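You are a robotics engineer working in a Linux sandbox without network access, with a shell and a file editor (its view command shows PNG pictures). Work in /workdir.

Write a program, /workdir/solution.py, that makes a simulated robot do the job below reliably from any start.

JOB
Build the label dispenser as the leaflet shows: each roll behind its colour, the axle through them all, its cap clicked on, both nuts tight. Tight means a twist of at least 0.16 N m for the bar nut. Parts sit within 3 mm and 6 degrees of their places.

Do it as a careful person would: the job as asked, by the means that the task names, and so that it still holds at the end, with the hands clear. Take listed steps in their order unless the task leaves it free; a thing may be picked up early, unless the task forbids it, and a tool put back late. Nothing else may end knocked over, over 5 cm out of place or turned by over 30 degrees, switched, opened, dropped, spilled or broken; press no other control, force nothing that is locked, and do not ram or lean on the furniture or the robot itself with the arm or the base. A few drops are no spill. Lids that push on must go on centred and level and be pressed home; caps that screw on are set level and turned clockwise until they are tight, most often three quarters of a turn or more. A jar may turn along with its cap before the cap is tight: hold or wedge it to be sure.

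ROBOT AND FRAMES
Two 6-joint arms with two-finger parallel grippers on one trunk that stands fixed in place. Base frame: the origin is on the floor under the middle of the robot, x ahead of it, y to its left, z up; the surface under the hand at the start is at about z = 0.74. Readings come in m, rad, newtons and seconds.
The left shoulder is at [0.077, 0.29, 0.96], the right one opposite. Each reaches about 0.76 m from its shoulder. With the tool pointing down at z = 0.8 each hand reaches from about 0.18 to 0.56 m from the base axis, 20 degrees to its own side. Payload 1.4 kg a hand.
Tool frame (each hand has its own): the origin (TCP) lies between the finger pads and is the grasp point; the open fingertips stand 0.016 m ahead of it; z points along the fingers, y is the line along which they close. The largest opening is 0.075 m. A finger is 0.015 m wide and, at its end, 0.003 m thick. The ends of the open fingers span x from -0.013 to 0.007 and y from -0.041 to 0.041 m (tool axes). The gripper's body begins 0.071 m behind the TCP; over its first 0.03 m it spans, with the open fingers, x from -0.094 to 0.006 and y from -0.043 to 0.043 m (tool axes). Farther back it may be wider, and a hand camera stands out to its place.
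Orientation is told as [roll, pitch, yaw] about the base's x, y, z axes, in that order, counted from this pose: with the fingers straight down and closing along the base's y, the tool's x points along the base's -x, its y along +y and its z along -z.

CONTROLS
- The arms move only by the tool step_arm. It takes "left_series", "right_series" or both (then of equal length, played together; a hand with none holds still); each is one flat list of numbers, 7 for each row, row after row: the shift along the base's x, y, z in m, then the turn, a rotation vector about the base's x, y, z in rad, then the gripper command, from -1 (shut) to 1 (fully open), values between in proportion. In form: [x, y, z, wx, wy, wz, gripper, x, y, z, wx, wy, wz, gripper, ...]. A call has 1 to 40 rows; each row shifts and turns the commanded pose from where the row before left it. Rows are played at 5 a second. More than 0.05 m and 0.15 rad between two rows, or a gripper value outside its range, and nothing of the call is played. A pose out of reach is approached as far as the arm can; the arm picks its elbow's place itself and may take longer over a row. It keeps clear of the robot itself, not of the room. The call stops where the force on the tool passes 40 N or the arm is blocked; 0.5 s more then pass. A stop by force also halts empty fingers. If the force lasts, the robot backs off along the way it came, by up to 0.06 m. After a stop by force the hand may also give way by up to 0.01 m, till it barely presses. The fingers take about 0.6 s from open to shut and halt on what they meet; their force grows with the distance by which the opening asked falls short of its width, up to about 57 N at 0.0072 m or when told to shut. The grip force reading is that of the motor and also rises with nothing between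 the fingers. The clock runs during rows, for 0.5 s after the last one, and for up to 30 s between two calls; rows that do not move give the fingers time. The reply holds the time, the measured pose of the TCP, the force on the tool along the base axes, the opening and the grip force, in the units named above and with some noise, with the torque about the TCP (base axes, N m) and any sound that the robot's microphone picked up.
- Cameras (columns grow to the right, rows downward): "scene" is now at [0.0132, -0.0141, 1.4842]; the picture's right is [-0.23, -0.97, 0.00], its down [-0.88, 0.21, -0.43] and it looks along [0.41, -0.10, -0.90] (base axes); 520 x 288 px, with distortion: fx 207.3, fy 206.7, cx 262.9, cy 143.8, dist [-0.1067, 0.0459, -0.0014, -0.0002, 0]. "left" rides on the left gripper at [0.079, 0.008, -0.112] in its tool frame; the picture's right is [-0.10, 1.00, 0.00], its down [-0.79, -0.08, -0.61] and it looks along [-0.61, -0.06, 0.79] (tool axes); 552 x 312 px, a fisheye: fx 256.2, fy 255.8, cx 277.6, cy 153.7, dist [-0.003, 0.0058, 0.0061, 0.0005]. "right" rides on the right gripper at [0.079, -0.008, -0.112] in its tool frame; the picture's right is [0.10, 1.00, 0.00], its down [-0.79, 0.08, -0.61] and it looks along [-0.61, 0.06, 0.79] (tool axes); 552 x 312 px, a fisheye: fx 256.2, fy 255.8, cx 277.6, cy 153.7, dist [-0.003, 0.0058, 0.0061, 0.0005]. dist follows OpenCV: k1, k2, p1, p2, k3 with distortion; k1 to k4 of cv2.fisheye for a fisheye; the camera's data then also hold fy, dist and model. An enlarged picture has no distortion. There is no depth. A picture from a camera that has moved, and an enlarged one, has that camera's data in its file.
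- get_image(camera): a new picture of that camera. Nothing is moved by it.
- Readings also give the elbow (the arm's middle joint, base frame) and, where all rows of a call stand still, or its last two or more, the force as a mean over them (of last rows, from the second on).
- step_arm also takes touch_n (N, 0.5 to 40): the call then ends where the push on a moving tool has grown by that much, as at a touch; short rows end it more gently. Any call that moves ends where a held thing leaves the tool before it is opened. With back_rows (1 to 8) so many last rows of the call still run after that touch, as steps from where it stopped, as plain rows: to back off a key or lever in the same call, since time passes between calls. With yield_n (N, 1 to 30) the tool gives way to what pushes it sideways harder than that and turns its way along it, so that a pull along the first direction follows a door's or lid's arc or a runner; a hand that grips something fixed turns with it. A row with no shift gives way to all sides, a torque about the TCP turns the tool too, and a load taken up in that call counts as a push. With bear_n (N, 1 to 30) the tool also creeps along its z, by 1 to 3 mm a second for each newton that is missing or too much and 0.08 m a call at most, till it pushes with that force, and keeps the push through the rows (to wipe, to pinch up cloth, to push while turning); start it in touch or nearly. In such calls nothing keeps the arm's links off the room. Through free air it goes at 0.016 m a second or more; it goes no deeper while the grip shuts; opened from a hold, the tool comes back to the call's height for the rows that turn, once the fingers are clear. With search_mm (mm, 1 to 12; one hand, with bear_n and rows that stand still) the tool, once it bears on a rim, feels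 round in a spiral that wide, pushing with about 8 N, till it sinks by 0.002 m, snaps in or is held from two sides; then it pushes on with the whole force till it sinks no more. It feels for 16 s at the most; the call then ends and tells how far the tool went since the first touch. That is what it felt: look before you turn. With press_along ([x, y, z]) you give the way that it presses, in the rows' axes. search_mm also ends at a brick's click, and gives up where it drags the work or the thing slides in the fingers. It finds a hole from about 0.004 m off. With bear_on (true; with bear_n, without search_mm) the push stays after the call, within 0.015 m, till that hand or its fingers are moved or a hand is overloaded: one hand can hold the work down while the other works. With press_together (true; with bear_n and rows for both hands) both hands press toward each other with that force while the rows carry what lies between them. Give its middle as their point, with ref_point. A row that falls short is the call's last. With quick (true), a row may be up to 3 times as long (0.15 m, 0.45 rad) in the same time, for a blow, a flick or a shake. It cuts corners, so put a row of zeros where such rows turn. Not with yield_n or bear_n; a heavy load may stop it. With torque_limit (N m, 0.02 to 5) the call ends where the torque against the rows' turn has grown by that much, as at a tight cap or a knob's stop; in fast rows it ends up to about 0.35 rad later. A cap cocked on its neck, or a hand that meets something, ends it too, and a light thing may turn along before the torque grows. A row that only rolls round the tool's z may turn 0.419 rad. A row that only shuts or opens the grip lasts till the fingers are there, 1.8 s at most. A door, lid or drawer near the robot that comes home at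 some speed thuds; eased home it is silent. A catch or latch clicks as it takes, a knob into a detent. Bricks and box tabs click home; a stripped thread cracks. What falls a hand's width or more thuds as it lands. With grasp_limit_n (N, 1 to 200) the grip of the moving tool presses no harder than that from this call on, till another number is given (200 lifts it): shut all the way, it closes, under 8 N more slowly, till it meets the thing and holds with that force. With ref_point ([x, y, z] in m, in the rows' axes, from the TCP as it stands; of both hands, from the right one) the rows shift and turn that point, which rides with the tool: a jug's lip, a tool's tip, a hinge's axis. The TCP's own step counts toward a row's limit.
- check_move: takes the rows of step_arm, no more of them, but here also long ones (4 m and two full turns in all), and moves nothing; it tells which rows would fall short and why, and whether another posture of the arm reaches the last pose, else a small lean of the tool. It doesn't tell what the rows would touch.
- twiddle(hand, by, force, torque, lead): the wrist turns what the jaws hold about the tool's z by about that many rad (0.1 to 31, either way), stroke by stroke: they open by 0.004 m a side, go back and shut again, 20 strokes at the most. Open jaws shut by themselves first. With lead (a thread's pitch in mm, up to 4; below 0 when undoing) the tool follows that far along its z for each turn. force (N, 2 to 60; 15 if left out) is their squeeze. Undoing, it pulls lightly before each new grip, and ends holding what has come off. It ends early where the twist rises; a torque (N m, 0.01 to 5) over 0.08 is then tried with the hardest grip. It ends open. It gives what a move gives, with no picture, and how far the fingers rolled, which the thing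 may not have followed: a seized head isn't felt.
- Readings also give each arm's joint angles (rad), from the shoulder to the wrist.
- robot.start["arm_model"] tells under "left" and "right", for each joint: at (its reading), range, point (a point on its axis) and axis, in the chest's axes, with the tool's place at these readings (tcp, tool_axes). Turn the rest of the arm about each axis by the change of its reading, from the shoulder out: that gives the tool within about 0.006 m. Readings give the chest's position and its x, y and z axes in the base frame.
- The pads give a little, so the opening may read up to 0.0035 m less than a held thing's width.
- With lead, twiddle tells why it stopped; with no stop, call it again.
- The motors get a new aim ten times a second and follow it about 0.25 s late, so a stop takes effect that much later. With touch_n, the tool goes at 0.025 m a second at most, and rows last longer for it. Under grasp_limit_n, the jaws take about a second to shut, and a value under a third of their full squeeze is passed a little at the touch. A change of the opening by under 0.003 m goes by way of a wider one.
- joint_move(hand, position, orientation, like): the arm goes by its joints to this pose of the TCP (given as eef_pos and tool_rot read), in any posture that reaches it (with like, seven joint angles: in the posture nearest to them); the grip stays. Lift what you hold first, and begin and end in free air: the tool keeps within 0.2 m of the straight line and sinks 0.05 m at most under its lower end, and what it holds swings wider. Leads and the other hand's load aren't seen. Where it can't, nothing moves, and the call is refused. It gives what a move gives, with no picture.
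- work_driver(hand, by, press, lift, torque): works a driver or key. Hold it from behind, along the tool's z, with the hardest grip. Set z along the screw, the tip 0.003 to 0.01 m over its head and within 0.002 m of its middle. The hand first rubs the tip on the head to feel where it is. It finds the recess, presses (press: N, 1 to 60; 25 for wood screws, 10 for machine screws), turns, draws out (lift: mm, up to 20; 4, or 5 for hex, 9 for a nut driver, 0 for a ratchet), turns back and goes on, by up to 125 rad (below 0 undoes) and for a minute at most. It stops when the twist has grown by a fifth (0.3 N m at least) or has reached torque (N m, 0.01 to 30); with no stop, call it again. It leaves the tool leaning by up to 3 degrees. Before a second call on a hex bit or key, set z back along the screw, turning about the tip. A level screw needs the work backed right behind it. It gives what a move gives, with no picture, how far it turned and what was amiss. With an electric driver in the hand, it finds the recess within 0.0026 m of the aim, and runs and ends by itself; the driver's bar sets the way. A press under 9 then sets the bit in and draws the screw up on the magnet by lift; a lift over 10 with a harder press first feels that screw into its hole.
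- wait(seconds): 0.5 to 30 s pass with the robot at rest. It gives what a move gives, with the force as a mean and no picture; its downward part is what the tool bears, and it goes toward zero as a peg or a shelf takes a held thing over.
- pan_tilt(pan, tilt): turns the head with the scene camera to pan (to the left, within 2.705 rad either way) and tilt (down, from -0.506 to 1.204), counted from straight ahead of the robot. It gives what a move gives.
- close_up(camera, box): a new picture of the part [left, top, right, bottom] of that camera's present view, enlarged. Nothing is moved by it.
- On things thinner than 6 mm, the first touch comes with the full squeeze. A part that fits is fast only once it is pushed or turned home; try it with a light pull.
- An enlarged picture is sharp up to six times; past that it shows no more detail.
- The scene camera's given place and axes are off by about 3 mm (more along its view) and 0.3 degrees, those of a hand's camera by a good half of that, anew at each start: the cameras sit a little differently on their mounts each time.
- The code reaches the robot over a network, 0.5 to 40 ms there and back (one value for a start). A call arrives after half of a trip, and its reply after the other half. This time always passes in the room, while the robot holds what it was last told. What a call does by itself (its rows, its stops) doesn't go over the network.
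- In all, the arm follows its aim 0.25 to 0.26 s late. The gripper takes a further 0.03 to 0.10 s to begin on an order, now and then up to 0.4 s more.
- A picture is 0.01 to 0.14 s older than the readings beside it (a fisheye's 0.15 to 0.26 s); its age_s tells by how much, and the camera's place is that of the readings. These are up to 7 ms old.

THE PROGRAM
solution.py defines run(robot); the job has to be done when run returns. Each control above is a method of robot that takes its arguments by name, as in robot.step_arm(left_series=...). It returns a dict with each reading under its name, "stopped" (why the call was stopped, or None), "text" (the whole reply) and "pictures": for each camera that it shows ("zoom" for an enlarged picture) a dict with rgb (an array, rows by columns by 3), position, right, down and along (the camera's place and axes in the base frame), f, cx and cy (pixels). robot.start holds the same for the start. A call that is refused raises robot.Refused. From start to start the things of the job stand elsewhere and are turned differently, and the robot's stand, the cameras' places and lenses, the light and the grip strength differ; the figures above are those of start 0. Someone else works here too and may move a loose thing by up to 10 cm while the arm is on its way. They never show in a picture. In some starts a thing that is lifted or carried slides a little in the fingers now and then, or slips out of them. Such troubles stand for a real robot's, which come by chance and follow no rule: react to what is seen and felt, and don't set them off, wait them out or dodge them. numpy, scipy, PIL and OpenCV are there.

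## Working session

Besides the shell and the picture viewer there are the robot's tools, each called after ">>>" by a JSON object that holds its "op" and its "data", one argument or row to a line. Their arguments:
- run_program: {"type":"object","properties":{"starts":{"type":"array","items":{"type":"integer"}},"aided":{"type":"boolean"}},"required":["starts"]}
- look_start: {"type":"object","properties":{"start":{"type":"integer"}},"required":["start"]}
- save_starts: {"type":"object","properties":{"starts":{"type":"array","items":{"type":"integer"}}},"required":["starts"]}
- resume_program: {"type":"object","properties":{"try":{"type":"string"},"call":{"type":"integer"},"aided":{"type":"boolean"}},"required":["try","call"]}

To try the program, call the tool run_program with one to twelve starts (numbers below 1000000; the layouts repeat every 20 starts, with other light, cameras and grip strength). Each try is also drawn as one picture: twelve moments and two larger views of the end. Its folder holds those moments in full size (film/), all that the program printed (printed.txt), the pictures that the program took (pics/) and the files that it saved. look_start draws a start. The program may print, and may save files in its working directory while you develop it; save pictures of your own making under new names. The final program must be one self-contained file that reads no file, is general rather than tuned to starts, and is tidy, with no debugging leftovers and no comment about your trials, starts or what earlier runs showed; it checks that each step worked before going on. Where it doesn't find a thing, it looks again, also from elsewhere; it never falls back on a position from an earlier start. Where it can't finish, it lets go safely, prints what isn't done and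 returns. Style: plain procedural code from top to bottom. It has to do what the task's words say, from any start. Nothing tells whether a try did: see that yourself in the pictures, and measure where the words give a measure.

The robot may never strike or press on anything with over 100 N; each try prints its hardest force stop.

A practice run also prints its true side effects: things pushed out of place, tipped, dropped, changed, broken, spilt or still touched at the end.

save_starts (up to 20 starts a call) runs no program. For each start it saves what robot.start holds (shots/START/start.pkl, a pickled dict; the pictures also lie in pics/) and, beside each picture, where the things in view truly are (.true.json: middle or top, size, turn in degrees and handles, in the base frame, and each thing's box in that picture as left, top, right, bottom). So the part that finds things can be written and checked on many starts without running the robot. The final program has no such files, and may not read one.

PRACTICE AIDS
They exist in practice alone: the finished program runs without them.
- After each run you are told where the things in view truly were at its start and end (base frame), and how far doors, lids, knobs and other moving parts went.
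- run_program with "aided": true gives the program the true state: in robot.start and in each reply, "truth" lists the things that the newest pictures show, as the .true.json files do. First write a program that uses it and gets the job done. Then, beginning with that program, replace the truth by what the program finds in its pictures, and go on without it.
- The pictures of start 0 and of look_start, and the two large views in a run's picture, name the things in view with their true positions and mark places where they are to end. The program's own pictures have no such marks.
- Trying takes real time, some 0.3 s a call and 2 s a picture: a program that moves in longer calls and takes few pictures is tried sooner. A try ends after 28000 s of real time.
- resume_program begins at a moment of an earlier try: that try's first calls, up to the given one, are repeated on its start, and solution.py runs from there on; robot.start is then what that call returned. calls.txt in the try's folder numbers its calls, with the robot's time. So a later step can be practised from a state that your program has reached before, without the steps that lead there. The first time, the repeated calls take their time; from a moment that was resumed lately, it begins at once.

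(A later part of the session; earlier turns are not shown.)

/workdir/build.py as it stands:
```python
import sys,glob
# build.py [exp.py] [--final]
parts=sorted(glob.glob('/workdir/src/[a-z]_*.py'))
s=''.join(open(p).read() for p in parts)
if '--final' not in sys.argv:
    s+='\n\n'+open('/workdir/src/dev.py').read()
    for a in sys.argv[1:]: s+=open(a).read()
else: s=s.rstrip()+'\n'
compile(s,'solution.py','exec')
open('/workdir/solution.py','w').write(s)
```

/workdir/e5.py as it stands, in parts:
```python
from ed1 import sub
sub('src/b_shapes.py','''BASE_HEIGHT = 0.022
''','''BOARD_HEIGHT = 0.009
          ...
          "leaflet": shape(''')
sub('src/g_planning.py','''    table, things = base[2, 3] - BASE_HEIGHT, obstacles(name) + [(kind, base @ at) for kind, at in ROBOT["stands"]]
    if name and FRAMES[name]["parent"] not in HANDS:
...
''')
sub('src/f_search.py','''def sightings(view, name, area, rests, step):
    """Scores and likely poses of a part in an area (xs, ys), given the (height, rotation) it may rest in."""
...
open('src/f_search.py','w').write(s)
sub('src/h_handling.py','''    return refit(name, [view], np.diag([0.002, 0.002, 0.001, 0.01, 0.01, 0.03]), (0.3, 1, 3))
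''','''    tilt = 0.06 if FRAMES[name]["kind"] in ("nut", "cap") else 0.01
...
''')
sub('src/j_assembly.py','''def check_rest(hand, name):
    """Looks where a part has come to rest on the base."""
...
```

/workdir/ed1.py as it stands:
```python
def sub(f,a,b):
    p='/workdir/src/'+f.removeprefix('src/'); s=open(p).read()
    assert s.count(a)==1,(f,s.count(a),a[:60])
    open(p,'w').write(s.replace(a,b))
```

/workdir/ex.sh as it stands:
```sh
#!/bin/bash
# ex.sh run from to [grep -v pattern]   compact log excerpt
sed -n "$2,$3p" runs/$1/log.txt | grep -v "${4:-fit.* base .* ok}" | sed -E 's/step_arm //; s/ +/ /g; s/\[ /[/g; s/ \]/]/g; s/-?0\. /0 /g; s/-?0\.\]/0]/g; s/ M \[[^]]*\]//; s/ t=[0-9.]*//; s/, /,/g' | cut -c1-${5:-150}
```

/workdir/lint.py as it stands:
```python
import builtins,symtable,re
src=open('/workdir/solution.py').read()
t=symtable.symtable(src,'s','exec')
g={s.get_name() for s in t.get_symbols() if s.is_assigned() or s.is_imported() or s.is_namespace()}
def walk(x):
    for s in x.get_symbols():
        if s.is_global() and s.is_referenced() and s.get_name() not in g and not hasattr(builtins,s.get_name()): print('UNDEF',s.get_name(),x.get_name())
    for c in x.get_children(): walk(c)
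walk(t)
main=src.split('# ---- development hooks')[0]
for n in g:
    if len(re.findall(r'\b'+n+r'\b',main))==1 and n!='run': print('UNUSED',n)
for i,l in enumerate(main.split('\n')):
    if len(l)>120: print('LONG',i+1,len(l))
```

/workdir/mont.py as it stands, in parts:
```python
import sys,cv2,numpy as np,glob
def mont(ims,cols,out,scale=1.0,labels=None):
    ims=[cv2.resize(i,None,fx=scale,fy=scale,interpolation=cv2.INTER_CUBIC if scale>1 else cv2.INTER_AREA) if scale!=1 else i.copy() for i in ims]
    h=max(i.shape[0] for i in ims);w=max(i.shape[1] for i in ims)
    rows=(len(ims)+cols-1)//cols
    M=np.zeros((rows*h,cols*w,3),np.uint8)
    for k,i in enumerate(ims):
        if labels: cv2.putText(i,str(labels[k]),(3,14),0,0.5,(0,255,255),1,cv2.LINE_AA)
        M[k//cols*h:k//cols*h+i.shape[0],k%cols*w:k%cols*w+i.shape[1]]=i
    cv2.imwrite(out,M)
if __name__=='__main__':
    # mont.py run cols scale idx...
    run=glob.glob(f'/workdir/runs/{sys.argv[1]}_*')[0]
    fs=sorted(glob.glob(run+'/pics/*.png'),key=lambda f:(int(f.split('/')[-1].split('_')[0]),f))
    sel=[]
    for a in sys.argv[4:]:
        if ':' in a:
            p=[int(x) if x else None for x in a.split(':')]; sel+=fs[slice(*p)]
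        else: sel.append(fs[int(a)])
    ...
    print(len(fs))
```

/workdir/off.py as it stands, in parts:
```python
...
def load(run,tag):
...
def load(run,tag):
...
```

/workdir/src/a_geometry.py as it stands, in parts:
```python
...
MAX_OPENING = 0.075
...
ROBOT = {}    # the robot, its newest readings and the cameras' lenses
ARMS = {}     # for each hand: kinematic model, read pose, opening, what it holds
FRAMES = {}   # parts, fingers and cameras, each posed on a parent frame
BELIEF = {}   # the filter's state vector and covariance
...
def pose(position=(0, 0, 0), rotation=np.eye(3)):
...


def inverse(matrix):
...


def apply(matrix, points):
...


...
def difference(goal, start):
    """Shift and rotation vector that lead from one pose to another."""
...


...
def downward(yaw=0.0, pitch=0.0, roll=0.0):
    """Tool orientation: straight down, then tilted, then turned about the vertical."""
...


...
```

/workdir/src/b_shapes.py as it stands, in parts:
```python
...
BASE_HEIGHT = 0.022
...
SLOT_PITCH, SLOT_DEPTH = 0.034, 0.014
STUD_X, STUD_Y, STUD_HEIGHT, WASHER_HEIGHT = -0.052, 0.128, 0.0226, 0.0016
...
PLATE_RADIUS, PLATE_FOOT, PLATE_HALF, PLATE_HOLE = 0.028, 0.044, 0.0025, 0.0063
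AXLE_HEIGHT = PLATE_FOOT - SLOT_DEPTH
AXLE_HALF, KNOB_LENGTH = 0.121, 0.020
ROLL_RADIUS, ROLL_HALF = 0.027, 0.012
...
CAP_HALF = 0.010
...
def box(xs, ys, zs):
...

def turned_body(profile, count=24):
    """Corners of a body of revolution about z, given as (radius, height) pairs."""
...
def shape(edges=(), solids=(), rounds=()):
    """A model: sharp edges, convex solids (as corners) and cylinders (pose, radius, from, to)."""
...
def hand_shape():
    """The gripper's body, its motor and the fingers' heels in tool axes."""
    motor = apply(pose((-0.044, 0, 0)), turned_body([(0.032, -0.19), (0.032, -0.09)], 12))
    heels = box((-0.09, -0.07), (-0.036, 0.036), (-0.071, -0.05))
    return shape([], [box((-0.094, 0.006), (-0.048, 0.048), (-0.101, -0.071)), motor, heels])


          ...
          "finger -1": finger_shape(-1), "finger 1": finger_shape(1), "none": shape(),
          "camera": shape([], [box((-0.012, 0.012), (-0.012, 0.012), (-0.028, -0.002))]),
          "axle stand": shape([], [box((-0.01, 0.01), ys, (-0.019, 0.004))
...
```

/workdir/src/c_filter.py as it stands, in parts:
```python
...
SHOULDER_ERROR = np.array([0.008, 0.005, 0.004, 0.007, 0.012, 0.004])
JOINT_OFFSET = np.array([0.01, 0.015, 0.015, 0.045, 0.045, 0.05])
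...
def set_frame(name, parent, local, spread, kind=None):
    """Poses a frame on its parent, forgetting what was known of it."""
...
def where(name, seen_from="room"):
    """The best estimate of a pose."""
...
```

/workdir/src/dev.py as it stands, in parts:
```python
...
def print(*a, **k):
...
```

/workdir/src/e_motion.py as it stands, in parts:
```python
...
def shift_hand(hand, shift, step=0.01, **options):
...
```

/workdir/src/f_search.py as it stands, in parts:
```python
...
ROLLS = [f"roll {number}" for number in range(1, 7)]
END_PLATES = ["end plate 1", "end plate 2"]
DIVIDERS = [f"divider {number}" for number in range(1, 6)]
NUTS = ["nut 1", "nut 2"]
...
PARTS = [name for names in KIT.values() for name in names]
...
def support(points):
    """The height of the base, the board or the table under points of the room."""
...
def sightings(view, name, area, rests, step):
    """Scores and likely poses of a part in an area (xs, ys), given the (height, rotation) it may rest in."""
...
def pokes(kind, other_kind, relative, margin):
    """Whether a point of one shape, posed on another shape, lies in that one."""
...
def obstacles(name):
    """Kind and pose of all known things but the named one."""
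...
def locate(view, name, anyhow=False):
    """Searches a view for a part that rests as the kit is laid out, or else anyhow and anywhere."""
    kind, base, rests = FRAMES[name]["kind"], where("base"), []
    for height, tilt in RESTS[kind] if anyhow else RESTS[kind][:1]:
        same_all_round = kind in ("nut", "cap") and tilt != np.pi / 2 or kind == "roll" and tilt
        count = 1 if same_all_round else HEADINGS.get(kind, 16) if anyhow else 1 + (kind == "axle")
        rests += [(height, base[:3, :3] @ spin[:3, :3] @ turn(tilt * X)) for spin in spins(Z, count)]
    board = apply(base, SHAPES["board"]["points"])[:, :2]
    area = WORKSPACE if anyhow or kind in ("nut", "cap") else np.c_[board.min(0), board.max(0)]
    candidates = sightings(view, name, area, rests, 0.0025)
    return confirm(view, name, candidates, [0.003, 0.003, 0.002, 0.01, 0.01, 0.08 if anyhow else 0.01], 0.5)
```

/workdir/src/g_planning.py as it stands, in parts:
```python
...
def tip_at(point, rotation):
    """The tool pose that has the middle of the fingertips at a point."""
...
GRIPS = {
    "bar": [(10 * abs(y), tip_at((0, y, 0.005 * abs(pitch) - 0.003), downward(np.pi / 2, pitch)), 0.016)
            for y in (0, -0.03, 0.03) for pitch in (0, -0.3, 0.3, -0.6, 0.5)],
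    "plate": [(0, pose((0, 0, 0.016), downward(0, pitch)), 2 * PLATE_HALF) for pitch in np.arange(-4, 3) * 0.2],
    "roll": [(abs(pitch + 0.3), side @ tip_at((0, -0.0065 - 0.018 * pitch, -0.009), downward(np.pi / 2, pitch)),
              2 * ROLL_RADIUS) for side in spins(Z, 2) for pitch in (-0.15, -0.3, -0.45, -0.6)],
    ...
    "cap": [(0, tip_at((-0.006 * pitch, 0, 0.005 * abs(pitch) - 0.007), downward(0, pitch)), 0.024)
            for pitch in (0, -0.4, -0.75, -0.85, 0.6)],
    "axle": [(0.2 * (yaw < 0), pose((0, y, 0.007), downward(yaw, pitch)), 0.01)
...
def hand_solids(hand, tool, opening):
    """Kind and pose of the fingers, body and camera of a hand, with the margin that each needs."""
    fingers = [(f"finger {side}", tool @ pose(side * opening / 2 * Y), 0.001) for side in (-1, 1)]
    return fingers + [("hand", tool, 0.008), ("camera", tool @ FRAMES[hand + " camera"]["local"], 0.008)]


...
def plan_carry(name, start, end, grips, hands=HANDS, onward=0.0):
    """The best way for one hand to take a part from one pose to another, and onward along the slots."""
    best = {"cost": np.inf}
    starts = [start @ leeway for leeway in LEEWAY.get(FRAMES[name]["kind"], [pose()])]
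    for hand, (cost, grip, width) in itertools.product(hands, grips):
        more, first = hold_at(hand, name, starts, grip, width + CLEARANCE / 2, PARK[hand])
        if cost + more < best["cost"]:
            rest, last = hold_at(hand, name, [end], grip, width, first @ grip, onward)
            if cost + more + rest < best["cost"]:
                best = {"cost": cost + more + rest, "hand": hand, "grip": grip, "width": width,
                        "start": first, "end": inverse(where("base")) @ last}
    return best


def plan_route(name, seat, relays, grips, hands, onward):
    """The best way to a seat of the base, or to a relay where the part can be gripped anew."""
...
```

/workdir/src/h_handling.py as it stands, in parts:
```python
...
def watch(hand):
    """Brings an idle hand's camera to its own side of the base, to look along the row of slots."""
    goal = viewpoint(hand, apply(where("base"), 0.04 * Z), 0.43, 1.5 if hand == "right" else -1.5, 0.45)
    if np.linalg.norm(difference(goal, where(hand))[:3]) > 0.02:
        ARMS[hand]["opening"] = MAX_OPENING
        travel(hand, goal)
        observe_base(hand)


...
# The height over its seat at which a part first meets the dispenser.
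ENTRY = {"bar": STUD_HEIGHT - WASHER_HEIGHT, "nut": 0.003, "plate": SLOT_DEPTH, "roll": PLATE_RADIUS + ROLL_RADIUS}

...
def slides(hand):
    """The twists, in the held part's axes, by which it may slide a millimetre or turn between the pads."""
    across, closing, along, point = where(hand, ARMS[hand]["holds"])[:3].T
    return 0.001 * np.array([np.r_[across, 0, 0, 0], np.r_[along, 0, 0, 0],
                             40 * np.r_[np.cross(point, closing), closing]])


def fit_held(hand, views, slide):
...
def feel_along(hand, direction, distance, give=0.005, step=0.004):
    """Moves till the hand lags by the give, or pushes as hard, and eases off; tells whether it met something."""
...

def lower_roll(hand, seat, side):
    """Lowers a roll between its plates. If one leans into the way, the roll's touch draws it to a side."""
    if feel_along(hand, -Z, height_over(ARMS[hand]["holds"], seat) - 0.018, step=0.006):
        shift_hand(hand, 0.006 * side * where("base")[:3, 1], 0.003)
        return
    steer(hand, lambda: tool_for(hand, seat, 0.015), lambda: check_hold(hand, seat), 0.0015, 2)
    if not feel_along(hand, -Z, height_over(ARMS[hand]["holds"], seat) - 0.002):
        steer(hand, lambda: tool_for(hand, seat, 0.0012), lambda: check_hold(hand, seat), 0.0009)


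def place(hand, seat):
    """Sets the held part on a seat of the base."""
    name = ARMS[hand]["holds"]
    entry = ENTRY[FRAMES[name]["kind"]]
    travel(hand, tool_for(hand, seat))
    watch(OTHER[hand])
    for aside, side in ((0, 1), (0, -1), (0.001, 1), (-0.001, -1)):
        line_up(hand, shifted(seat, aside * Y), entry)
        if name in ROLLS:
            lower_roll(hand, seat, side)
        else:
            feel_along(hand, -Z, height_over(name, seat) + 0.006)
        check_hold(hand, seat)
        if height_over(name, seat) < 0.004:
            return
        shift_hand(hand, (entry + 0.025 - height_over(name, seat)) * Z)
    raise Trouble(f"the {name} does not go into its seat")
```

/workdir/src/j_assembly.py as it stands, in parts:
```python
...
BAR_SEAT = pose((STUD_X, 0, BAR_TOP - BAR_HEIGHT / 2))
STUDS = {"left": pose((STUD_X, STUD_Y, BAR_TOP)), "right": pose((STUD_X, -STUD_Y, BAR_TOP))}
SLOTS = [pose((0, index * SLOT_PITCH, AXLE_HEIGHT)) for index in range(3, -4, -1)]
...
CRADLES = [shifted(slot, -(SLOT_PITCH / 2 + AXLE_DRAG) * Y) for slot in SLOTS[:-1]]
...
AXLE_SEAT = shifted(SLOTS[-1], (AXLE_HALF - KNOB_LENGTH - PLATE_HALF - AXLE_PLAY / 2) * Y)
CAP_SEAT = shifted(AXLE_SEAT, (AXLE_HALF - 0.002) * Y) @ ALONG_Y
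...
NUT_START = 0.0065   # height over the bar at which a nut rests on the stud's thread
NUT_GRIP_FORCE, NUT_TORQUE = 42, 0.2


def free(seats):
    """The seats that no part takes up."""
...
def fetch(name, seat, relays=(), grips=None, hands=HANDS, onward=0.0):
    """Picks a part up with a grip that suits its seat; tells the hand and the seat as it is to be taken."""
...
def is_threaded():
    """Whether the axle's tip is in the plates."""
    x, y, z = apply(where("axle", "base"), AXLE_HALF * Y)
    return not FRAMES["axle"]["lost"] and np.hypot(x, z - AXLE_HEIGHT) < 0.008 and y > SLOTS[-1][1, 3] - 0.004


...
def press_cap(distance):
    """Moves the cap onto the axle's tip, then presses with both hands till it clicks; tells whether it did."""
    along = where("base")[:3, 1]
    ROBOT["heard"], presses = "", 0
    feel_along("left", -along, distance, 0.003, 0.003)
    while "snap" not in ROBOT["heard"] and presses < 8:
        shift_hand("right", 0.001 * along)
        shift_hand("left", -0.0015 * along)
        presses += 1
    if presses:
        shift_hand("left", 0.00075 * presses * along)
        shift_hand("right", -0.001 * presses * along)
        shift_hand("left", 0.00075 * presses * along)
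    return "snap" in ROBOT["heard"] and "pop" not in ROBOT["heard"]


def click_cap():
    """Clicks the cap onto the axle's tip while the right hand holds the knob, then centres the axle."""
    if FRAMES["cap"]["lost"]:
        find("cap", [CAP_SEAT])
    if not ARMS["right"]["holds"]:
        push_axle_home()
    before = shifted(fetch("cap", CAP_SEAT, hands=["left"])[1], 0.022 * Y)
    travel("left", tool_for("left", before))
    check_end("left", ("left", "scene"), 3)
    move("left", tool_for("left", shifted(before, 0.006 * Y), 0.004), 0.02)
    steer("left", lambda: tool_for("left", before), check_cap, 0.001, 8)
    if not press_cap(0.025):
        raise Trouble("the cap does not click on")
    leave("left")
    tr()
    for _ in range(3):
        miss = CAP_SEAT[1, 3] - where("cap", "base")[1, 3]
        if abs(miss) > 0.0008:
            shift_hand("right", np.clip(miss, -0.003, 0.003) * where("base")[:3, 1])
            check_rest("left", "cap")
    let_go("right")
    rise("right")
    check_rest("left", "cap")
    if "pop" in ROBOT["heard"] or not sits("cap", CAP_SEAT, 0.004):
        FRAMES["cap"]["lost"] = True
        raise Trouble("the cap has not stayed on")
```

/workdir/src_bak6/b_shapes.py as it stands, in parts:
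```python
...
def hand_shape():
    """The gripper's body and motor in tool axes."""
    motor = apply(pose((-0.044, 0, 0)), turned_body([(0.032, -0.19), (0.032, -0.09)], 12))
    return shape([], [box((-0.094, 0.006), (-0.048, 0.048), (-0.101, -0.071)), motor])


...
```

View /workdir/tmp/m.png

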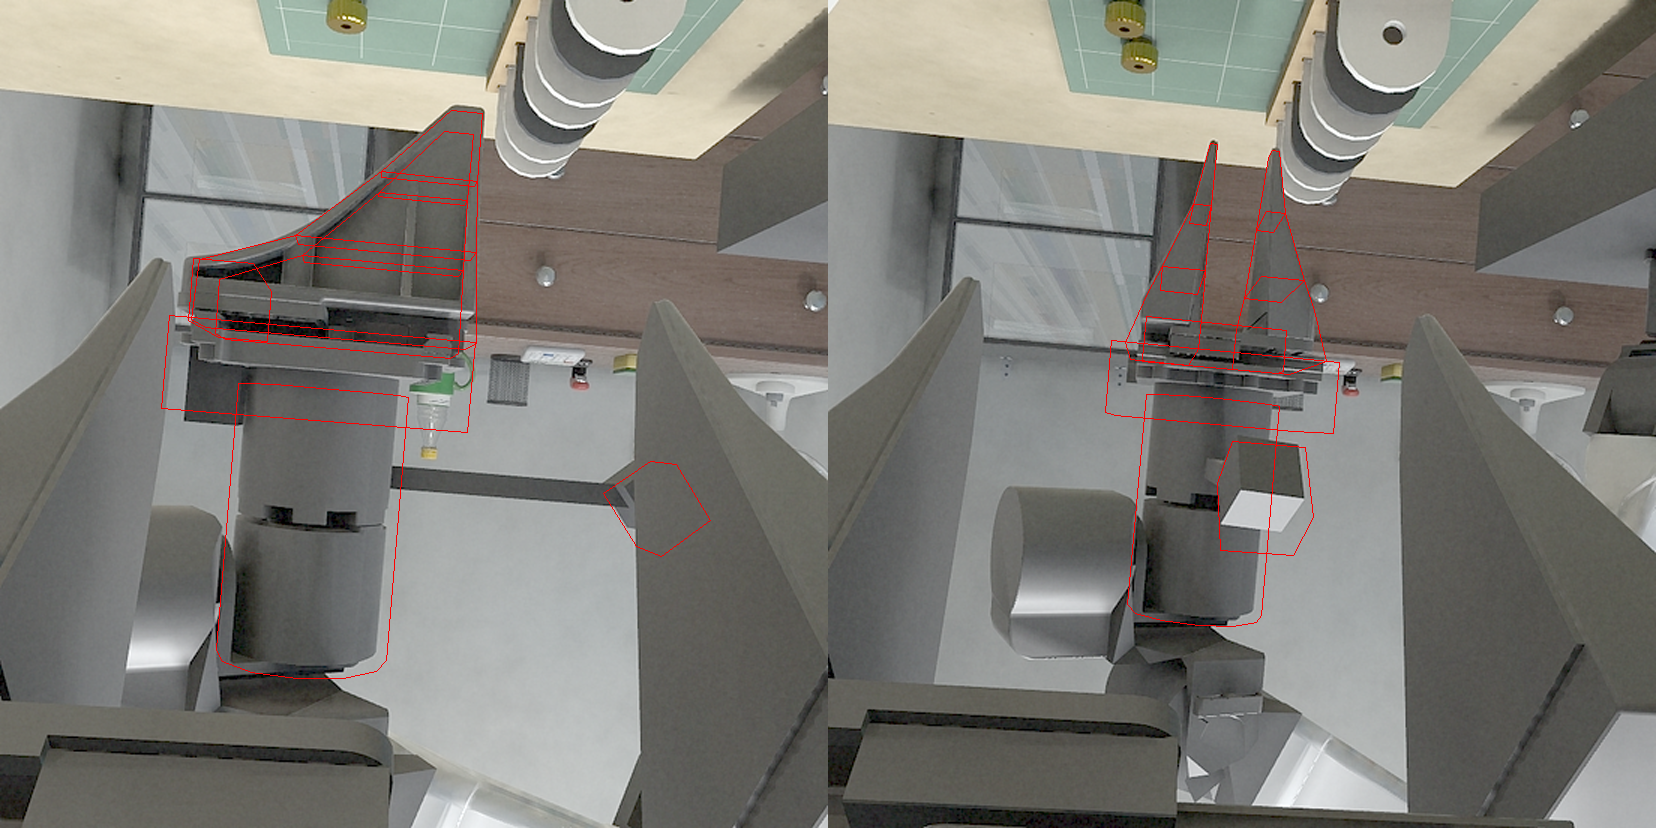

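```bash
cd /workdir && cat > e6.py <<'EOF'
from ed1 import sub
sub('b_shapes.py','''    """The gripper's body, its motor and the fingers' heels in tool axes."""
    motor = apply(pose((-0.044, 0, 0)), turned_body([(0.032, -0.19), (0.032, -0.09)], 12))
    heels = box((-0.09, -0.07), (-0.036, 0.036), (-0.071, -0.05))
    return shape([], [box((-0.094, 0.006), (-0.048, 0.048), (-0.101, -0.071)), motor, heels])
''','''    """The gripper's body and motor in tool axes."""
    motor = apply(pose((-0.044, 0, 0)), turned_body([(0.032, -0.19), (0.032, -0.09)], 12))
    return shape([], [box((-0.094, 0.006), (-0.048, 0.048), (-0.101, -0.071)), motor])
''')
sub('b_shapes.py','''          "camera": shape(''','''          "heels": shape([], [box((-0.09, -0.07), (-0.036, 0.036), (-0.071, -0.05))]),
          "camera": shape(''')
sub('g_planning.py','''    """Kind and pose of the fingers, body and camera of a hand, with the margin that each needs."""
    fingers = [(f"finger {side}", tool @ pose(side * opening / 2 * Y), 0.001) for side in (-1, 1)]
    return fingers + [("hand", tool, 0.008), ("camera", tool @ FRAMES[hand + " camera"]["local"], 0.008)]
''','''    """Kind and pose of the fingers, their heels, the body and the camera of a hand, and the margin of each."""
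    fingers = [(f"finger {side}", tool @ pose(side * opening / 2 * Y), 0.001) for side in (-1, 1)]
    camera = tool @ FRAMES[hand + " camera"]["local"]
    return fingers + [("heels", tool, 0.008), ("hand", tool, 0.008), ("camera", camera, 0.008)]
''')
sub('g_planning.py','for pitch in (0, -0.4, -0.75, -0.85, 0.6)],','for pitch in (0, -0.4, -0.75, -0.85, 0.5, 0.56)],')
EOF
python e6.py && python build.py && python lint.py && (OMP_NUM_THREADS=1 timeout 550 python t26.py 0 2 cap > tmp/sw0.txt 2>&1 & OMP_NUM_THREADS=1 timeout 550 python t26.py 2 4 cap > tmp/sw1.txt 2>&1; wait; paste tmp/sw0.txt tmp/sw1.txt)
```

```text
UNUSED pm
0 (0.332, -0.15) cp:l2.2 1s	2 (0.332, -0.15) cp:l2.2 1s
0 (0.332, -0.1) cp:l2.2 1s	2 (0.332, -0.1) cp:l2.2 1s
0 (0.332, -0.05) cp:l2.2 1s	2 (0.332, -0.05) cp:l2.2 1s
0 (0.332, 0) cp:l1.8 1s	2 (0.332, 0) cp:l1.8 1s
0 (0.382, -0.15) cp:l2.3 1s	2 (0.382, -0.15) cp:l2.2 1s
0 (0.382, -0.1) cp:l2.5 1s	2 (0.382, -0.1) cp:l2.3 1s
0 (0.382, -0.05) cp:l2.3 1s	2 (0.382, -0.05) cp:l2.5 1s
0 (0.382, 0) cp:l2.2 1s	2 (0.382, 0) cp:l2.0 1s
0 (0.432, -0.1) cp:l2.9 1s	2 (0.432, -0.1) cp:l2.7 1s
0 (0.432, -0.05) cp:l2.4 1s	2 (0.432, -0.05) cp:l2.4 1s
0 (0.432, 0) cp:l1.8 1s	2 (0.432, 0) cp:l2.1 1s
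0 (0.432, 0.05) cp:l1.8 1s	2 (0.432, 0.05) cp:l1.8 1s
1 (0.332, -0.15) cp:l2.2 1s	3 (0.332, -0.15) cp:l2.4 1s
1 (0.332, -0.1) cp:l2.2 1s	3 (0.332, -0.1) cp:l2.2 1s
1 (0.332, -0.05) cp:l2.2 1s	3 (0.332, -0.05) cp:l2.2 1s
1 (0.332, 0) cp:l1.8 1s	3 (0.332, 0) cp:l1.8 1s
1 (0.382, -0.15) cp:l2.1 1s	3 (0.382, -0.15) cp:l2.2 1s
1 (0.382, -0.1) cp:l2.4 1s	3 (0.382, -0.1) cp:l2.3 1s
1 (0.382, -0.05) cp:l2.6 1s	3 (0.382, -0.05) cp:l2.3 1s
1 (0.382, 0) cp:l2.0 1s	3 (0.382, 0) cp:l2.0 1s
1 (0.432, -0.1) cp:l2.5 1s	3 (0.432, -0.1) cp:l2.7 1s
1 (0.432, -0.05) cp:l2.3 1s	3 (0.432, -0.05) cp:l2.4 1s
1 (0.432, 0) cp:l2.0 1s	3 (0.432, 0) cp:l1.9 1s
1 (0.432, 0.05) cp:l1.8 1s	3 (0.432, 0.05) cp:l1.8 1s
```

```bash
cd /workdir && cat > t39.py <<'EOF'
# moved-cap planning sweep: t39.py seed n [code]
exec(open('off.py').read())
LAY=sorted({(0.332,-0.1),(0.332,-0.05),(0.332,0),(0.332,-0.15),(0.382,-0.05),(0.382,-0.1),(0.382,-0.15),(0.382,0),(0.432,-0.1),(0.432,-0.05),(0.432,0),(0.432,0.05)})
RELAYS=[]
if len(sys.argv)>3: exec(sys.argv[3])
rng=np.random.default_rng(int(sys.argv[1])); fails=0; rel_n=0
for it in range(int(sys.argv[2])):
    W=LAY[it%12]
    load('023_start35','s0')
    rel={n:where(n,'base') for n in PARTS}
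    for a in ARMS.values():
        BELIEF['mean'][a['offset']]=rng.normal(size=6)*JOINT_OFFSET; BELIEF['mean'][a['shoulder']]=rng.normal(size=6)*SHOULDER_ERROR
    set_frame('base','room',pose((*W,0.771)),np.zeros(6))
    ROBOT['stands']=[(FRAMES[n]['kind']+' stand',rel[n]) for n in DIVIDERS+END_PLATES+['axle']]
    seats={'bar':BAR_SEAT,'axle':AXLE_SEAT,**dict(zip(ROLLS,CRADLES)),**dict(zip(DIVIDERS+END_PLATES,SLOTS)),**dict(zip(NUTS,STUDS.values()))}
    for n,s in seats.items(): set_frame(n,'base',s,np.zeros(6))
    while True:
        c=rel['cap'].copy(); c[:2,3]=rng.uniform(0.08,0.12),rng.uniform(0.15,0.28)
        a=rng.uniform(0,7); c[:2,3]+=rng.uniform(0.04,0.1)*np.array([np.cos(a),np.sin(a)])
        c[2,3]=support((where('base')@c)[None,:3,3])[0]-0.771+CAP_HALF
        things=obstacles('cap')+[(k,where('base')@at) for k,at in ROBOT['stands']]
        if c[2,3]<0 and not any(pokes('cap',k,inverse(o)@where('base')@c,0.005) or pokes(k,'cap',inverse(where('base')@c)@o,0.005) for k,o in things): break
    set_frame('cap','base',c,np.zeros(6))
    try:
        p=plan_route('cap',CAP_SEAT,free(RELAYS),GRIPS['cap'],['left'],0.0); rel_n+='relay' in p
        if 'relay' in p and p['hand']!='left': print('right hand relay')
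    except Trouble: fails+=1; print(W,(c[:3,3]*1e3).round(),'FAIL',flush=True)
print('fails',fails,'relays',rel_n)
EOF
(OMP_NUM_THREADS=1 timeout 550 python t39.py 0 96 > tmp/sw0.txt 2>&1 & OMP_NUM_THREADS=1 timeout 550 python t39.py 0 96 "RELAYS=[pose((x,y,CAP_HALF-BASE_HEIGHT)) for x,y in ((0.08,0.2),(0.08,0.28))]" > tmp/sw1.txt 2>&1; wait; cat tmp/sw0.txt; echo; cat tmp/sw1.txt)
```

```text
(0.332, -0.15) [180. 263. -21.] FAIL
(0.332, -0.05) [167. 332. -21.] FAIL
(0.332, -0.1) [ 58.  92. -12.] FAIL
(0.332, -0.15) [172. 243. -21.] FAIL
(0.382, -0.1) [166. 247. -21.] FAIL
(0.332, 0) [164. 231. -21.] FAIL
(0.432, 0) [168. 204. -21.] FAIL
(0.432, 0.05) [173. 213. -21.] FAIL
(0.332, -0.15) [200. 265. -21.] FAIL
(0.382, -0.1) [183. 294. -21.] FAIL
(0.332, 0) [170. 174. -21.] FAIL
(0.382, -0.15) [175. 224. -21.] FAIL
(0.432, 0.05) [172. 269. -21.] FAIL
(0.382, -0.15) [173. 213. -21.] FAIL
fails 14 relays 0

(0.332, -0.05) [167. 332. -21.] FAIL
(0.332, -0.1) [ 58.  92. -12.] FAIL
(0.332, -0.15) [172. 243. -21.] FAIL
(0.382, -0.1) [166. 247. -21.] FAIL
(0.332, 0) [164. 231. -21.] FAIL
(0.432, 0) [168. 204. -21.] FAIL
(0.432, 0.05) [173. 213. -21.] FAIL
(0.332, 0) [170. 174. -21.] FAIL
(0.382, -0.15) [175. 224. -21.] FAIL
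(0.432, 0.05) [172. 269. -21.] FAIL
(0.382, -0.15) [173. 213. -21.] FAIL
fails 11 relays 3
```

```bash
cd /workdir && cat > e6.py <<'EOF'
from ed1 import sub
sub('g_planning.py','''            for pitch in (0, -0.4, -0.75, -0.85, 0.5, 0.56)],
''','''            for pitch in (0, -0.4, -0.75, -0.85, 0.5, 0.56)]
    + [(1, tip_at((0, 0, 0.002), downward(0, pitch)), 0.024) for pitch in (0, -0.3)],
''')
sub('g_planning.py','''    for hand, (cost, grip, width) in itertools.product(hands, grips):
''','''    for hand, (cost, grip, width) in itertools.product([hand for hand in hands if not ARMS[hand]["holds"]], grips):
''')
sub('h_handling.py','''    if np.linalg.norm(difference(goal, where(hand))[:3]) > 0.02:
        ARMS[hand]["opening"] = MAX_OPENING''','''    if not ARMS[hand]["holds"] and np.linalg.norm(difference(goal, where(hand))[:3]) > 0.02:
        ARMS[hand]["opening"] = MAX_OPENING''')
sub('h_handling.py','''ENTRY = {"bar": STUD_HEIGHT - WASHER_HEIGHT, "nut": 0.003, "plate": SLOT_DEPTH, "roll": PLATE_RADIUS + ROLL_RADIUS}''',
'''ENTRY = {"bar": STUD_HEIGHT - WASHER_HEIGHT, "plate": SLOT_DEPTH, "roll": PLATE_RADIUS + ROLL_RADIUS,
         "nut": 0.003, "cap": 0.003}''')
sub('h_handling.py','''    across, closing, along, point = where(hand, ARMS[hand]["holds"])[:3].T
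    return 0.001 * np.array([np.r_[across, 0, 0, 0], np.r_[along, 0, 0, 0],
                             40 * np.r_[np.cross(point, closing), closing]])
''','''    across, closing, along, point = where(hand, ARMS[hand]["holds"])[:3].T
    angle = 0.004 if ARMS[hand]["holds"] == "axle" and is_threaded() else 0.04
    return np.array([np.r_[0.001 * across, 0, 0, 0], np.r_[0.001 * along, 0, 0, 0],
                     angle * np.r_[np.cross(point, closing), closing]])
''')
sub('j_assembly.py','''    """Whether the axle's tip is in the plates."""
    x, y, z = apply(where("axle", "base"), AXLE_HALF * Y)
    return not FRAMES["axle"]["lost"] and np.hypot(x, z - AXLE_HEIGHT) < 0.008 and y > SLOTS[-1][1, 3] - 0.004
''','''    """Whether the axle lies in the hole of the right end plate."""
    x, y, z = apply(where("base", "axle"), SLOTS[-1][:3, 3])
    return not FRAMES["axle"]["lost"] and np.hypot(x, z) < 0.01 and abs(y) < AXLE_HALF + 0.004
''')
sub('j_assembly.py','''    ROBOT["heard"], presses = "", 0
    feel_along("left", -along, distance, 0.003, 0.003)
    while "snap" not in ROBOT["heard"] and presses < 8:
''','''    ROBOT["heard"], presses = "", 0
    feel_along("left", -along, distance, 0.003, 0.003)
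    while "snap" not in ROBOT["heard"] and presses < 16 and along @ ROBOT["last"]["left_wrist_force"] < CAP_FORCE:
''')
sub('j_assembly.py','''NUT_GRIP_FORCE, NUT_TORQUE = 42, 0.2
''','''NUT_GRIP_FORCE, NUT_TORQUE = 42, 0.2
CAP_FORCE = 24       # the hardest push on the cap
CAP_RELAYS = [pose((0.08, y, CAP_HALF - BASE_HEIGHT)) for y in (0.2, 0.28)]
''')
sub('j_assembly.py','''fetch("cap", CAP_SEAT, hands=["left"])''','''fetch("cap", CAP_SEAT, CAP_RELAYS, hands=["left"])''')
sub('f_search.py','''    candidates = sightings(view, name, area, rests, 0.0025)
    return confirm''','''    candidates = [(score, place) for score, place in sightings(view, name, area, rests, 0.0025)
                  if anyhow or support(place[:3, 3]) < base[2, 3]]
    return confirm''')
EOF
python e6.py && python build.py && python lint.py; cat rolls.py caps.py; (OMP_NUM_THREADS=1 timeout 550 python t39.py 0 96 "RELAYS=CAP_RELAYS" > tmp/sw0.txt 2>&1 & OMP_NUM_THREADS=1 timeout 550 python t39.py 1 96 "RELAYS=CAP_RELAYS" > tmp/sw1.txt 2>&1; wait; cat tmp/sw0.txt; echo; cat tmp/sw1.txt)
```

```text
UNUSED pm
import re,sys,glob
for run in sorted(sum([glob.glob(f'runs/{a}*') for a in sys.argv[1:]],[])):
    name='';out={};L=open(run+'/log.txt').read().split('\n')
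    for i,l in enumerate(L):
        if l.startswith('>> put_in'): name=' '.join(l.split()[2:5]).split('[')[0].strip()
        if l.startswith('>> push_axle'): name=''
        m=re.match(r'>> feel_along \w+ \. (\S+)',l)
        if m and name.startswith('roll') and float(m[1])>0.03:
            j=next(k for k in range(i,len(L)) if 'feel_along ->' in L[k])
            at=next(x for x in L[j:] if x.startswith('      at')).replace('[',' ').split()
            out.setdefault(name,[]).append(f"{float(at[2]):+.0f}@{float(at[3]):.0f}" if 'True' in L[j] else 'ok')
    print(run[5:],{k:' '.join(v) for k,v in out.items() if v!=['ok']})
import re,sys,glob
import numpy as np
for run in sorted(sum([glob.glob(f'runs/{a}*') for a in sys.argv[1:]],[])):
    on=False
    for l in open(run+'/log.txt'):
        if l.startswith('   plan left'): pl=l.split(' to ')[1].replace(']','').replace('[','').split()[3:6]
        if l.startswith('>> press_cap'): on=True; seq=[]; cmd=0; p0=None; R=None
        elif on and l.startswith('   press_cap'):
            on=False; print(run[5:],[round(float(x)) for x in pl],l.split()[-1],' '.join(seq[-11:]))
        elif on and l.startswith('#'):
            d=float(re.search(r'd=\[(.*?)\]',l)[1].split()[1]); p=float(re.search(r' p \[(.*?)\]',l)[1].split(',')[1]); F=np.array(re.search(r' F \[(.*?)\]',l)[1].split(','),float)
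            if ' left n' in l:
                if p0 is None: p0=p-d/1e3
                if d<0: seq.append(f"{(p0-p)*1e3:.1f}/{F[1]:.0f}"+('*' if 'snap' in l else ''))
            elif 'snap' in l: seq.append('*')
(0.332, -0.15) [172. 243. -21.] FAIL
(0.432, 0) [168. 204. -21.] FAIL
(0.432, 0.05) [173. 213. -21.] FAIL
(0.332, 0) [170. 174. -21.] FAIL
(0.382, -0.15) [175. 224. -21.] FAIL
(0.382, -0.15) [173. 213. -21.] FAIL
fails 6 relays 8

(0.382, -0.05) [175. 237. -21.] FAIL
right hand relay
(0.332, -0.1) [174. 132. -21.] FAIL
(0.382, -0.15) [167. 181. -21.] FAIL
(0.432, -0.1) [164. 278. -21.] FAIL
fails 4 relays 5
```

```bash
cd /workdir && python rolls.py 025 | cut -c1-220 | head -40; python caps.py 025 | cut -c1-220 | head -40
```

```text
025_start60 {'roll 2': '+2@55 -2@55 ok', 'roll 1': 'ok ok', 'roll 5': 'ok ok'}
025_start61 {'roll 1': 'ok ok', 'roll 5': 'ok ok'}
025_start62 {'roll 5': '+5@55 ok'}
025_start63 {}
025_start65 {}
025_start66 {'roll 1': 'ok ok'}
025_start67 {'roll 3': '+2@55 -5@55 ok', 'roll 1': 'ok ok', 'roll 5': 'ok ok'}
025_start68 {'roll 3': 'ok ok', 'roll 1': 'ok ok', 'roll 5': '+2@55 -7@55 +1@55 -8@55 +2@55 -6@55 ok'}
025_start69 {}
025_start71 {'roll 3': 'ok ok', 'roll 1': 'ok ok'}
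025_start72 {}
025_start73 {'roll 5': 'ok ok'}
025_start60 [-43, -43, -82] True 11.0/3 13.8/2 15.7/3 18.8/3 21.0/4 22.6/7 21.8/3 22.4/7 22.6/8 23.4/12 24.8/13*
025_start61 [-43, -43, -82] True 6.9/2 8.9/1 12.3/1 15.5/2 18.5/2 20.1/2 22.0/5 22.2/7 22.3/7 22.9/10 24.3/12*
025_start62 [-43, -43, -82] True 3.0/0 5.2/1 9.2/1 11.6/1 13.9/2 17.5/1 19.1/4 21.0/7 20.9/4 21.3/7 22.2/9*
025_start63 [-43, -43, -82] True 3.0/2 6.1/-1 9.6/1 12.1/1 15.8/2 18.7/1 19.5/4 19.8/5 20.4/7 21.1/8 22.3/11*
025_start65 [-43, -43, -82] True 9.3/1 10.9/2 13.2/1 16.4/1 18.6/3 20.4/6 20.2/4 20.6/7 21.1/10 21.8/11 23.0/11*
025_start66 [-43, -43, -82] False 20.1/4 21.9/4 24.0/6 24.1/5 24.7/7 25.6/8 26.0/8 27.0/9 27.4/10 28.0/12 28.5/13
025_start66 [-43, -43, -82] True 17.3/4 21.1/2 22.3/4 24.2/7 24.0/7 24.5/7 25.2/10 25.8/10 26.3/12 * 27.4/14
025_start67 [-43, -43, -82] True 8.9/2 12.1/2 14.5/2 17.0/2 19.6/3 21.7/5 21.7/3 22.1/7 22.6/9 22.9/10 24.0/12*
025_start68 [-43, -43, -82] False 14.6/3 16.7/3 18.9/3 19.3/2 20.4/2 20.7/3 21.3/6 22.2/7 23.0/7 24.1/8 25.2/10
025_start68 [-43, -43, -82] True 14.5/2 16.8/3 19.2/2 21.9/5 23.7/6 23.3/2 24.1/6 24.9/7 26.1/7 26.4/10 28.2/12*
025_start69 [-37, 37, 84] True 9.2/1 12.1/2 14.9/1 18.0/1 20.1/4 21.9/6 22.2/6 22.4/8 23.0/9 23.9/11 25.4/12*
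025_start71 [-43, -43, -82] True 6.3/2 9.3/2 11.9/2 14.8/3 18.1/1 20.0/3 22.0/6 24.3/10 24.7/9 25.7/11 27.3/13*
025_start72 [-47, 25, 78] False 20.9/1 23.6/2 26.2/3 26.9/4 27.5/8 28.3/11 28.7/13 29.7/16 30.3/18 31.0/20 31.6/22
025_start73 [-37, 37, 84] True 11.0/1 13.3/0 15.8/2 18.8/2 21.1/4 23.2/8 22.6/7 23.2/7 23.9/10 24.2/9 25.4/11*
```

```bash
cd /workdir && cat slides.py; python slides.py 025 | cut -c1-260 | head -40; python slides.py 024 | cut -c1-260 | head -30
```

```text
import re,sys,glob
import numpy as np
for run in sorted(sum([glob.glob(f'runs/{a}*') for a in sys.argv[1:]],[])):
    try: L=open(run+'/log.txt').read().split('\n')
    except: continue
    held=False; out=[]; n=0
    for i,l in enumerate(L):
        if "'grasp_limit_n': 200" in l: held=True; n+=1
        if l.startswith('>> leave') or l.startswith('STROKE') or l.startswith('>> take'): held=False
        m=re.match(r"\s+fit(\d+) (.*?) (\[.*?\]) ok .*moved \[(.*)\]",l)
        if held and m and m[2]!='base':
            v=np.array(m[4].split(),float)
            if np.linalg.norm(v[:3])>2.5 or np.linalg.norm(v[3:5])>4: out.append(f"{m[2]}@{i}:{np.linalg.norm(v[:3]):.0f}mm/{np.linalg.norm(v[3:]):.0f}")
        if 'slipped' in l or 'left the' in l: out.append('SLIP@%d'%i)
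    seen={}; 
    for o in out: seen.setdefault(o.split('@')[0],o)
    print(run[5:],n,list(seen.values()))
025_start60 23 ['SLIP@195', 'bar@210:5mm/0', 'end plate 2@1219:3mm/1', 'divider 4@1339:8mm/1', 'divider 3@1399:3mm/0', 'divider 5@1450:3mm/1', 'axle@2322:11mm/5']
025_start61 22 ['bar@198:5mm/1', 'roll 4@1282:2mm/4', 'roll 5@1868:1mm/6']
025_start62 20 []
025_start63 20 ['roll 1@1632:6mm/0', 'axle@1864:13mm/7']
025_start65 20 ['bar@189:3mm/0', 'end plate 1@698:3mm/1', 'divider 4@871:6mm/2', 'roll 4@1180:3mm/3']
025_start66 22 ['bar@199:4mm/1', 'nut 2@538:3mm/1', 'axle@1775:3mm/0']
025_start67 22 ['divider 2@857:3mm/1', 'divider 3@966:3mm/1', 'divider 5@1018:3mm/1', 'axle@1934:9mm/5']
025_start68 23 ['bar@198:8mm/0', 'roll 4@1260:2mm/4', 'roll 6@1592:0mm/6', 'axle@2008:3mm/1']
025_start69 20 ['bar@200:3mm/1', 'roll 4@1245:2mm/4']
025_start71 22 ['nut 1@267:3mm/1', 'divider 3@934:3mm/1', 'roll 4@1315:5mm/4', 'roll 3@1558:3mm/2', 'roll 5@1903:0mm/4']
025_start72 20 ['divider 4@1056:3mm/0', 'roll 1@1660:3mm/0', 'axle@1914:12mm/6']
025_start73 21 ['divider 4@1089:6mm/2', 'roll 4@1183:5mm/2', 'roll 2@1274:4mm/1', 'roll 5@1629:3mm/0', 'axle@1877:6mm/4']
024_start41 2 ['bar@191:5mm/1']
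024_start42 22 ['bar@200:4mm/1', 'nut 1@478:3mm/1', 'roll 6@1450:3mm/4', 'roll 5@1684:5mm/1', 'axle@1908:9mm/4']
024_start44 20 ['nut 1@268:3mm/1', 'nut 2@484:3mm/1', 'end plate 1@742:3mm/1', 'end plate 2@815:4mm/0', 'roll 4@1252:2mm/5', 'roll 6@1512:2mm/4', 'roll 5@1689:7mm/0']
024_start47 23 ['roll 4@1298:4mm/7', 'axle@1964:12mm/6']
024_start49 20 ['bar@173:4mm/1', 'axle@1800:9mm/5', 'cap@1846:1mm/5']
024_start51 6 []
024_start54 22 ['roll 4@1185:3mm/5']
024_start55 21 ['nut 2@249:3mm/1', 'axle@1838:7mm/4']
```

```bash
cd /workdir && grep -n "slipped" runs/025_start60/log.txt | cut -c1-200; n=$(grep -n "PRINT.*slipped" runs/025_start60/log.txt | head -1 | cut -d: -f1); ./ex.sh 025_start60 $((n-8)) $((n+22)) "zzz" 260
```

```text
197:PRINT Trying again: the bar slipped out of the right hand.
 fit148 bar ['r'] ok 1 127 0.282 moved [0.2 0.5 0 0.1 0 0.1]
 steer -> 1.01
#31 right n=5 d=[0.26 0.98 -31.33 -0.24 -0.15 0.04] p [0.4661,-0.0964,0.7738] F [-4.7,-2.8,1.4] gap 0.0323 
>> steer right . . 0.0015 2
 fit149 bar ['r'] ok 0.784 111 0.487 moved [0.2 -0.1 0 0.2 0 0]
 steer -> 1.02
#33 right n=2 d=[0 0 0 0 0 0] {'grasp_limit_n': 200} p [0.466,-0.0969,0.7737] F [-1.9,-1.6,2.2] gap 0.0154 
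#34 right n=7 d=[0 0 89.76 0 0 0] p [0.4658,-0.0972,0.8593] F [4.5,2.2,0.4] gap 0.0 stopped in row 7 (right hand): the held thing left the tool; the commanded pose is now the measured one
PRINT Trying again: the bar slipped out of the right hand.
>> withdraw
#35 right n=2 d=[0 0 0 0 0 0] p [0.4661,-0.0964,0.8607] F [-3.0,-1.5,-0.8] gap 0.012 
>> put_in bar [-52. 0 7.6 0 0 0]
>> find bar .
#36 right n=15 d=[-218.61 -390.03 103.82 3.85 4.97 -90.16] p [0.2466,-0.4875,0.9628] F [-3.5,4.5,-2.6] gap 0.012 
 fit150 bar ['s'] FAIL 0.45 251 3.45 moved [0 0 0 0 0 0]
 fit151 bar ['s'] FAIL 0.151 179 2.95 moved [0 0 0 0 0 0]
 fit152 bar ['s'] ok 0.737 247 0.804 moved [-0.7 0.7 1.4 -0.1 -0.2 0.3]
 fit153 bar ['s'] ok 0.782 248 0.562 moved [1.2 0.7 0 0.1 -0.2 0.4]
 fit154 bar ['s'] ok 0.729 247 0.791 moved [-0.7 0.7 1.4 -0.1 -0.2 0.3]
 fit155 bar ['s'] ok 0.779 249 0.747 moved [-1. -1.7 -0.5 0 -0.2 0.4]
 fit156 bar ['s'] ok 0.63 243 0.889 moved [-0.1 -2.4 0.4 0 -0.2 0.3]
 fit157 bar ['s'] ok 0.622 249 0.588 moved [-1.1 0.8 -0.4 0 -0.2 0.4]
 fit158 bar ['s'] ok 0.636 247 1.59 moved [-4.1 1.9 -1. 0 -0.2 0.4]
 fit159 bar ['s'] ok 0.578 249 0.402 moved [-0.1 0.4 0.2 0 -0.2 0.3]
 fit160 bar ['s'] FAIL moved [0 0 0 0 0 0]
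 fit161 bar ['s'] ok 0.572 243 0.396 moved [0.1 0.2 0.4 0 -0.2 0.3]
 fit162 bar ['s'] ok 0.779 249 0.326 moved [0.3 0 -0.2 0 -0.2 0]
 sits bar False [189.97 0.15 -13.87 0.5 0.17 -179.59]
>> plan_route bar [-52. 0 7.6 0 0 0] . . . 0.0
 plan right 0.4 False from [471.29 -94.34 779.39 -9.15 -9.36 89.95] to [283.89 -94.12 793.52 0 0 89.9] 2.6
>> take bar .
```

```bash
cd /workdir && cat > e6.py <<'EOF'
from ed1 import sub
sub('h_handling.py','''def lower_roll(hand, seat, side):
    """Lowers a roll between its plates. If one leans into the way, the roll's touch draws it to a side."""''','''def lower_roll(hand, seat, draw):
    """Lowers a roll between its plates. If one leans into the way, the roll's touch draws it aside."""''')
sub('h_handling.py','shift_hand(hand, 0.006 * side * where("base")[:3, 1], 0.003)','shift_hand(hand, draw * where("base")[:3, 1], 0.003)')
sub('h_handling.py','for aside, side in ((0, 1), (0, -1), (0.001, 1), (-0.001, -1)):','for aside, draw in ((0, 0.007), (0, -0.007), (0.001, 0.01), (-0.001, -0.01)):')
sub('h_handling.py','lower_roll(hand, seat, side)','lower_roll(hand, seat, draw)')
EOF
python e6.py && python build.py && python lint.py
```

```text
UNUSED pm
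```

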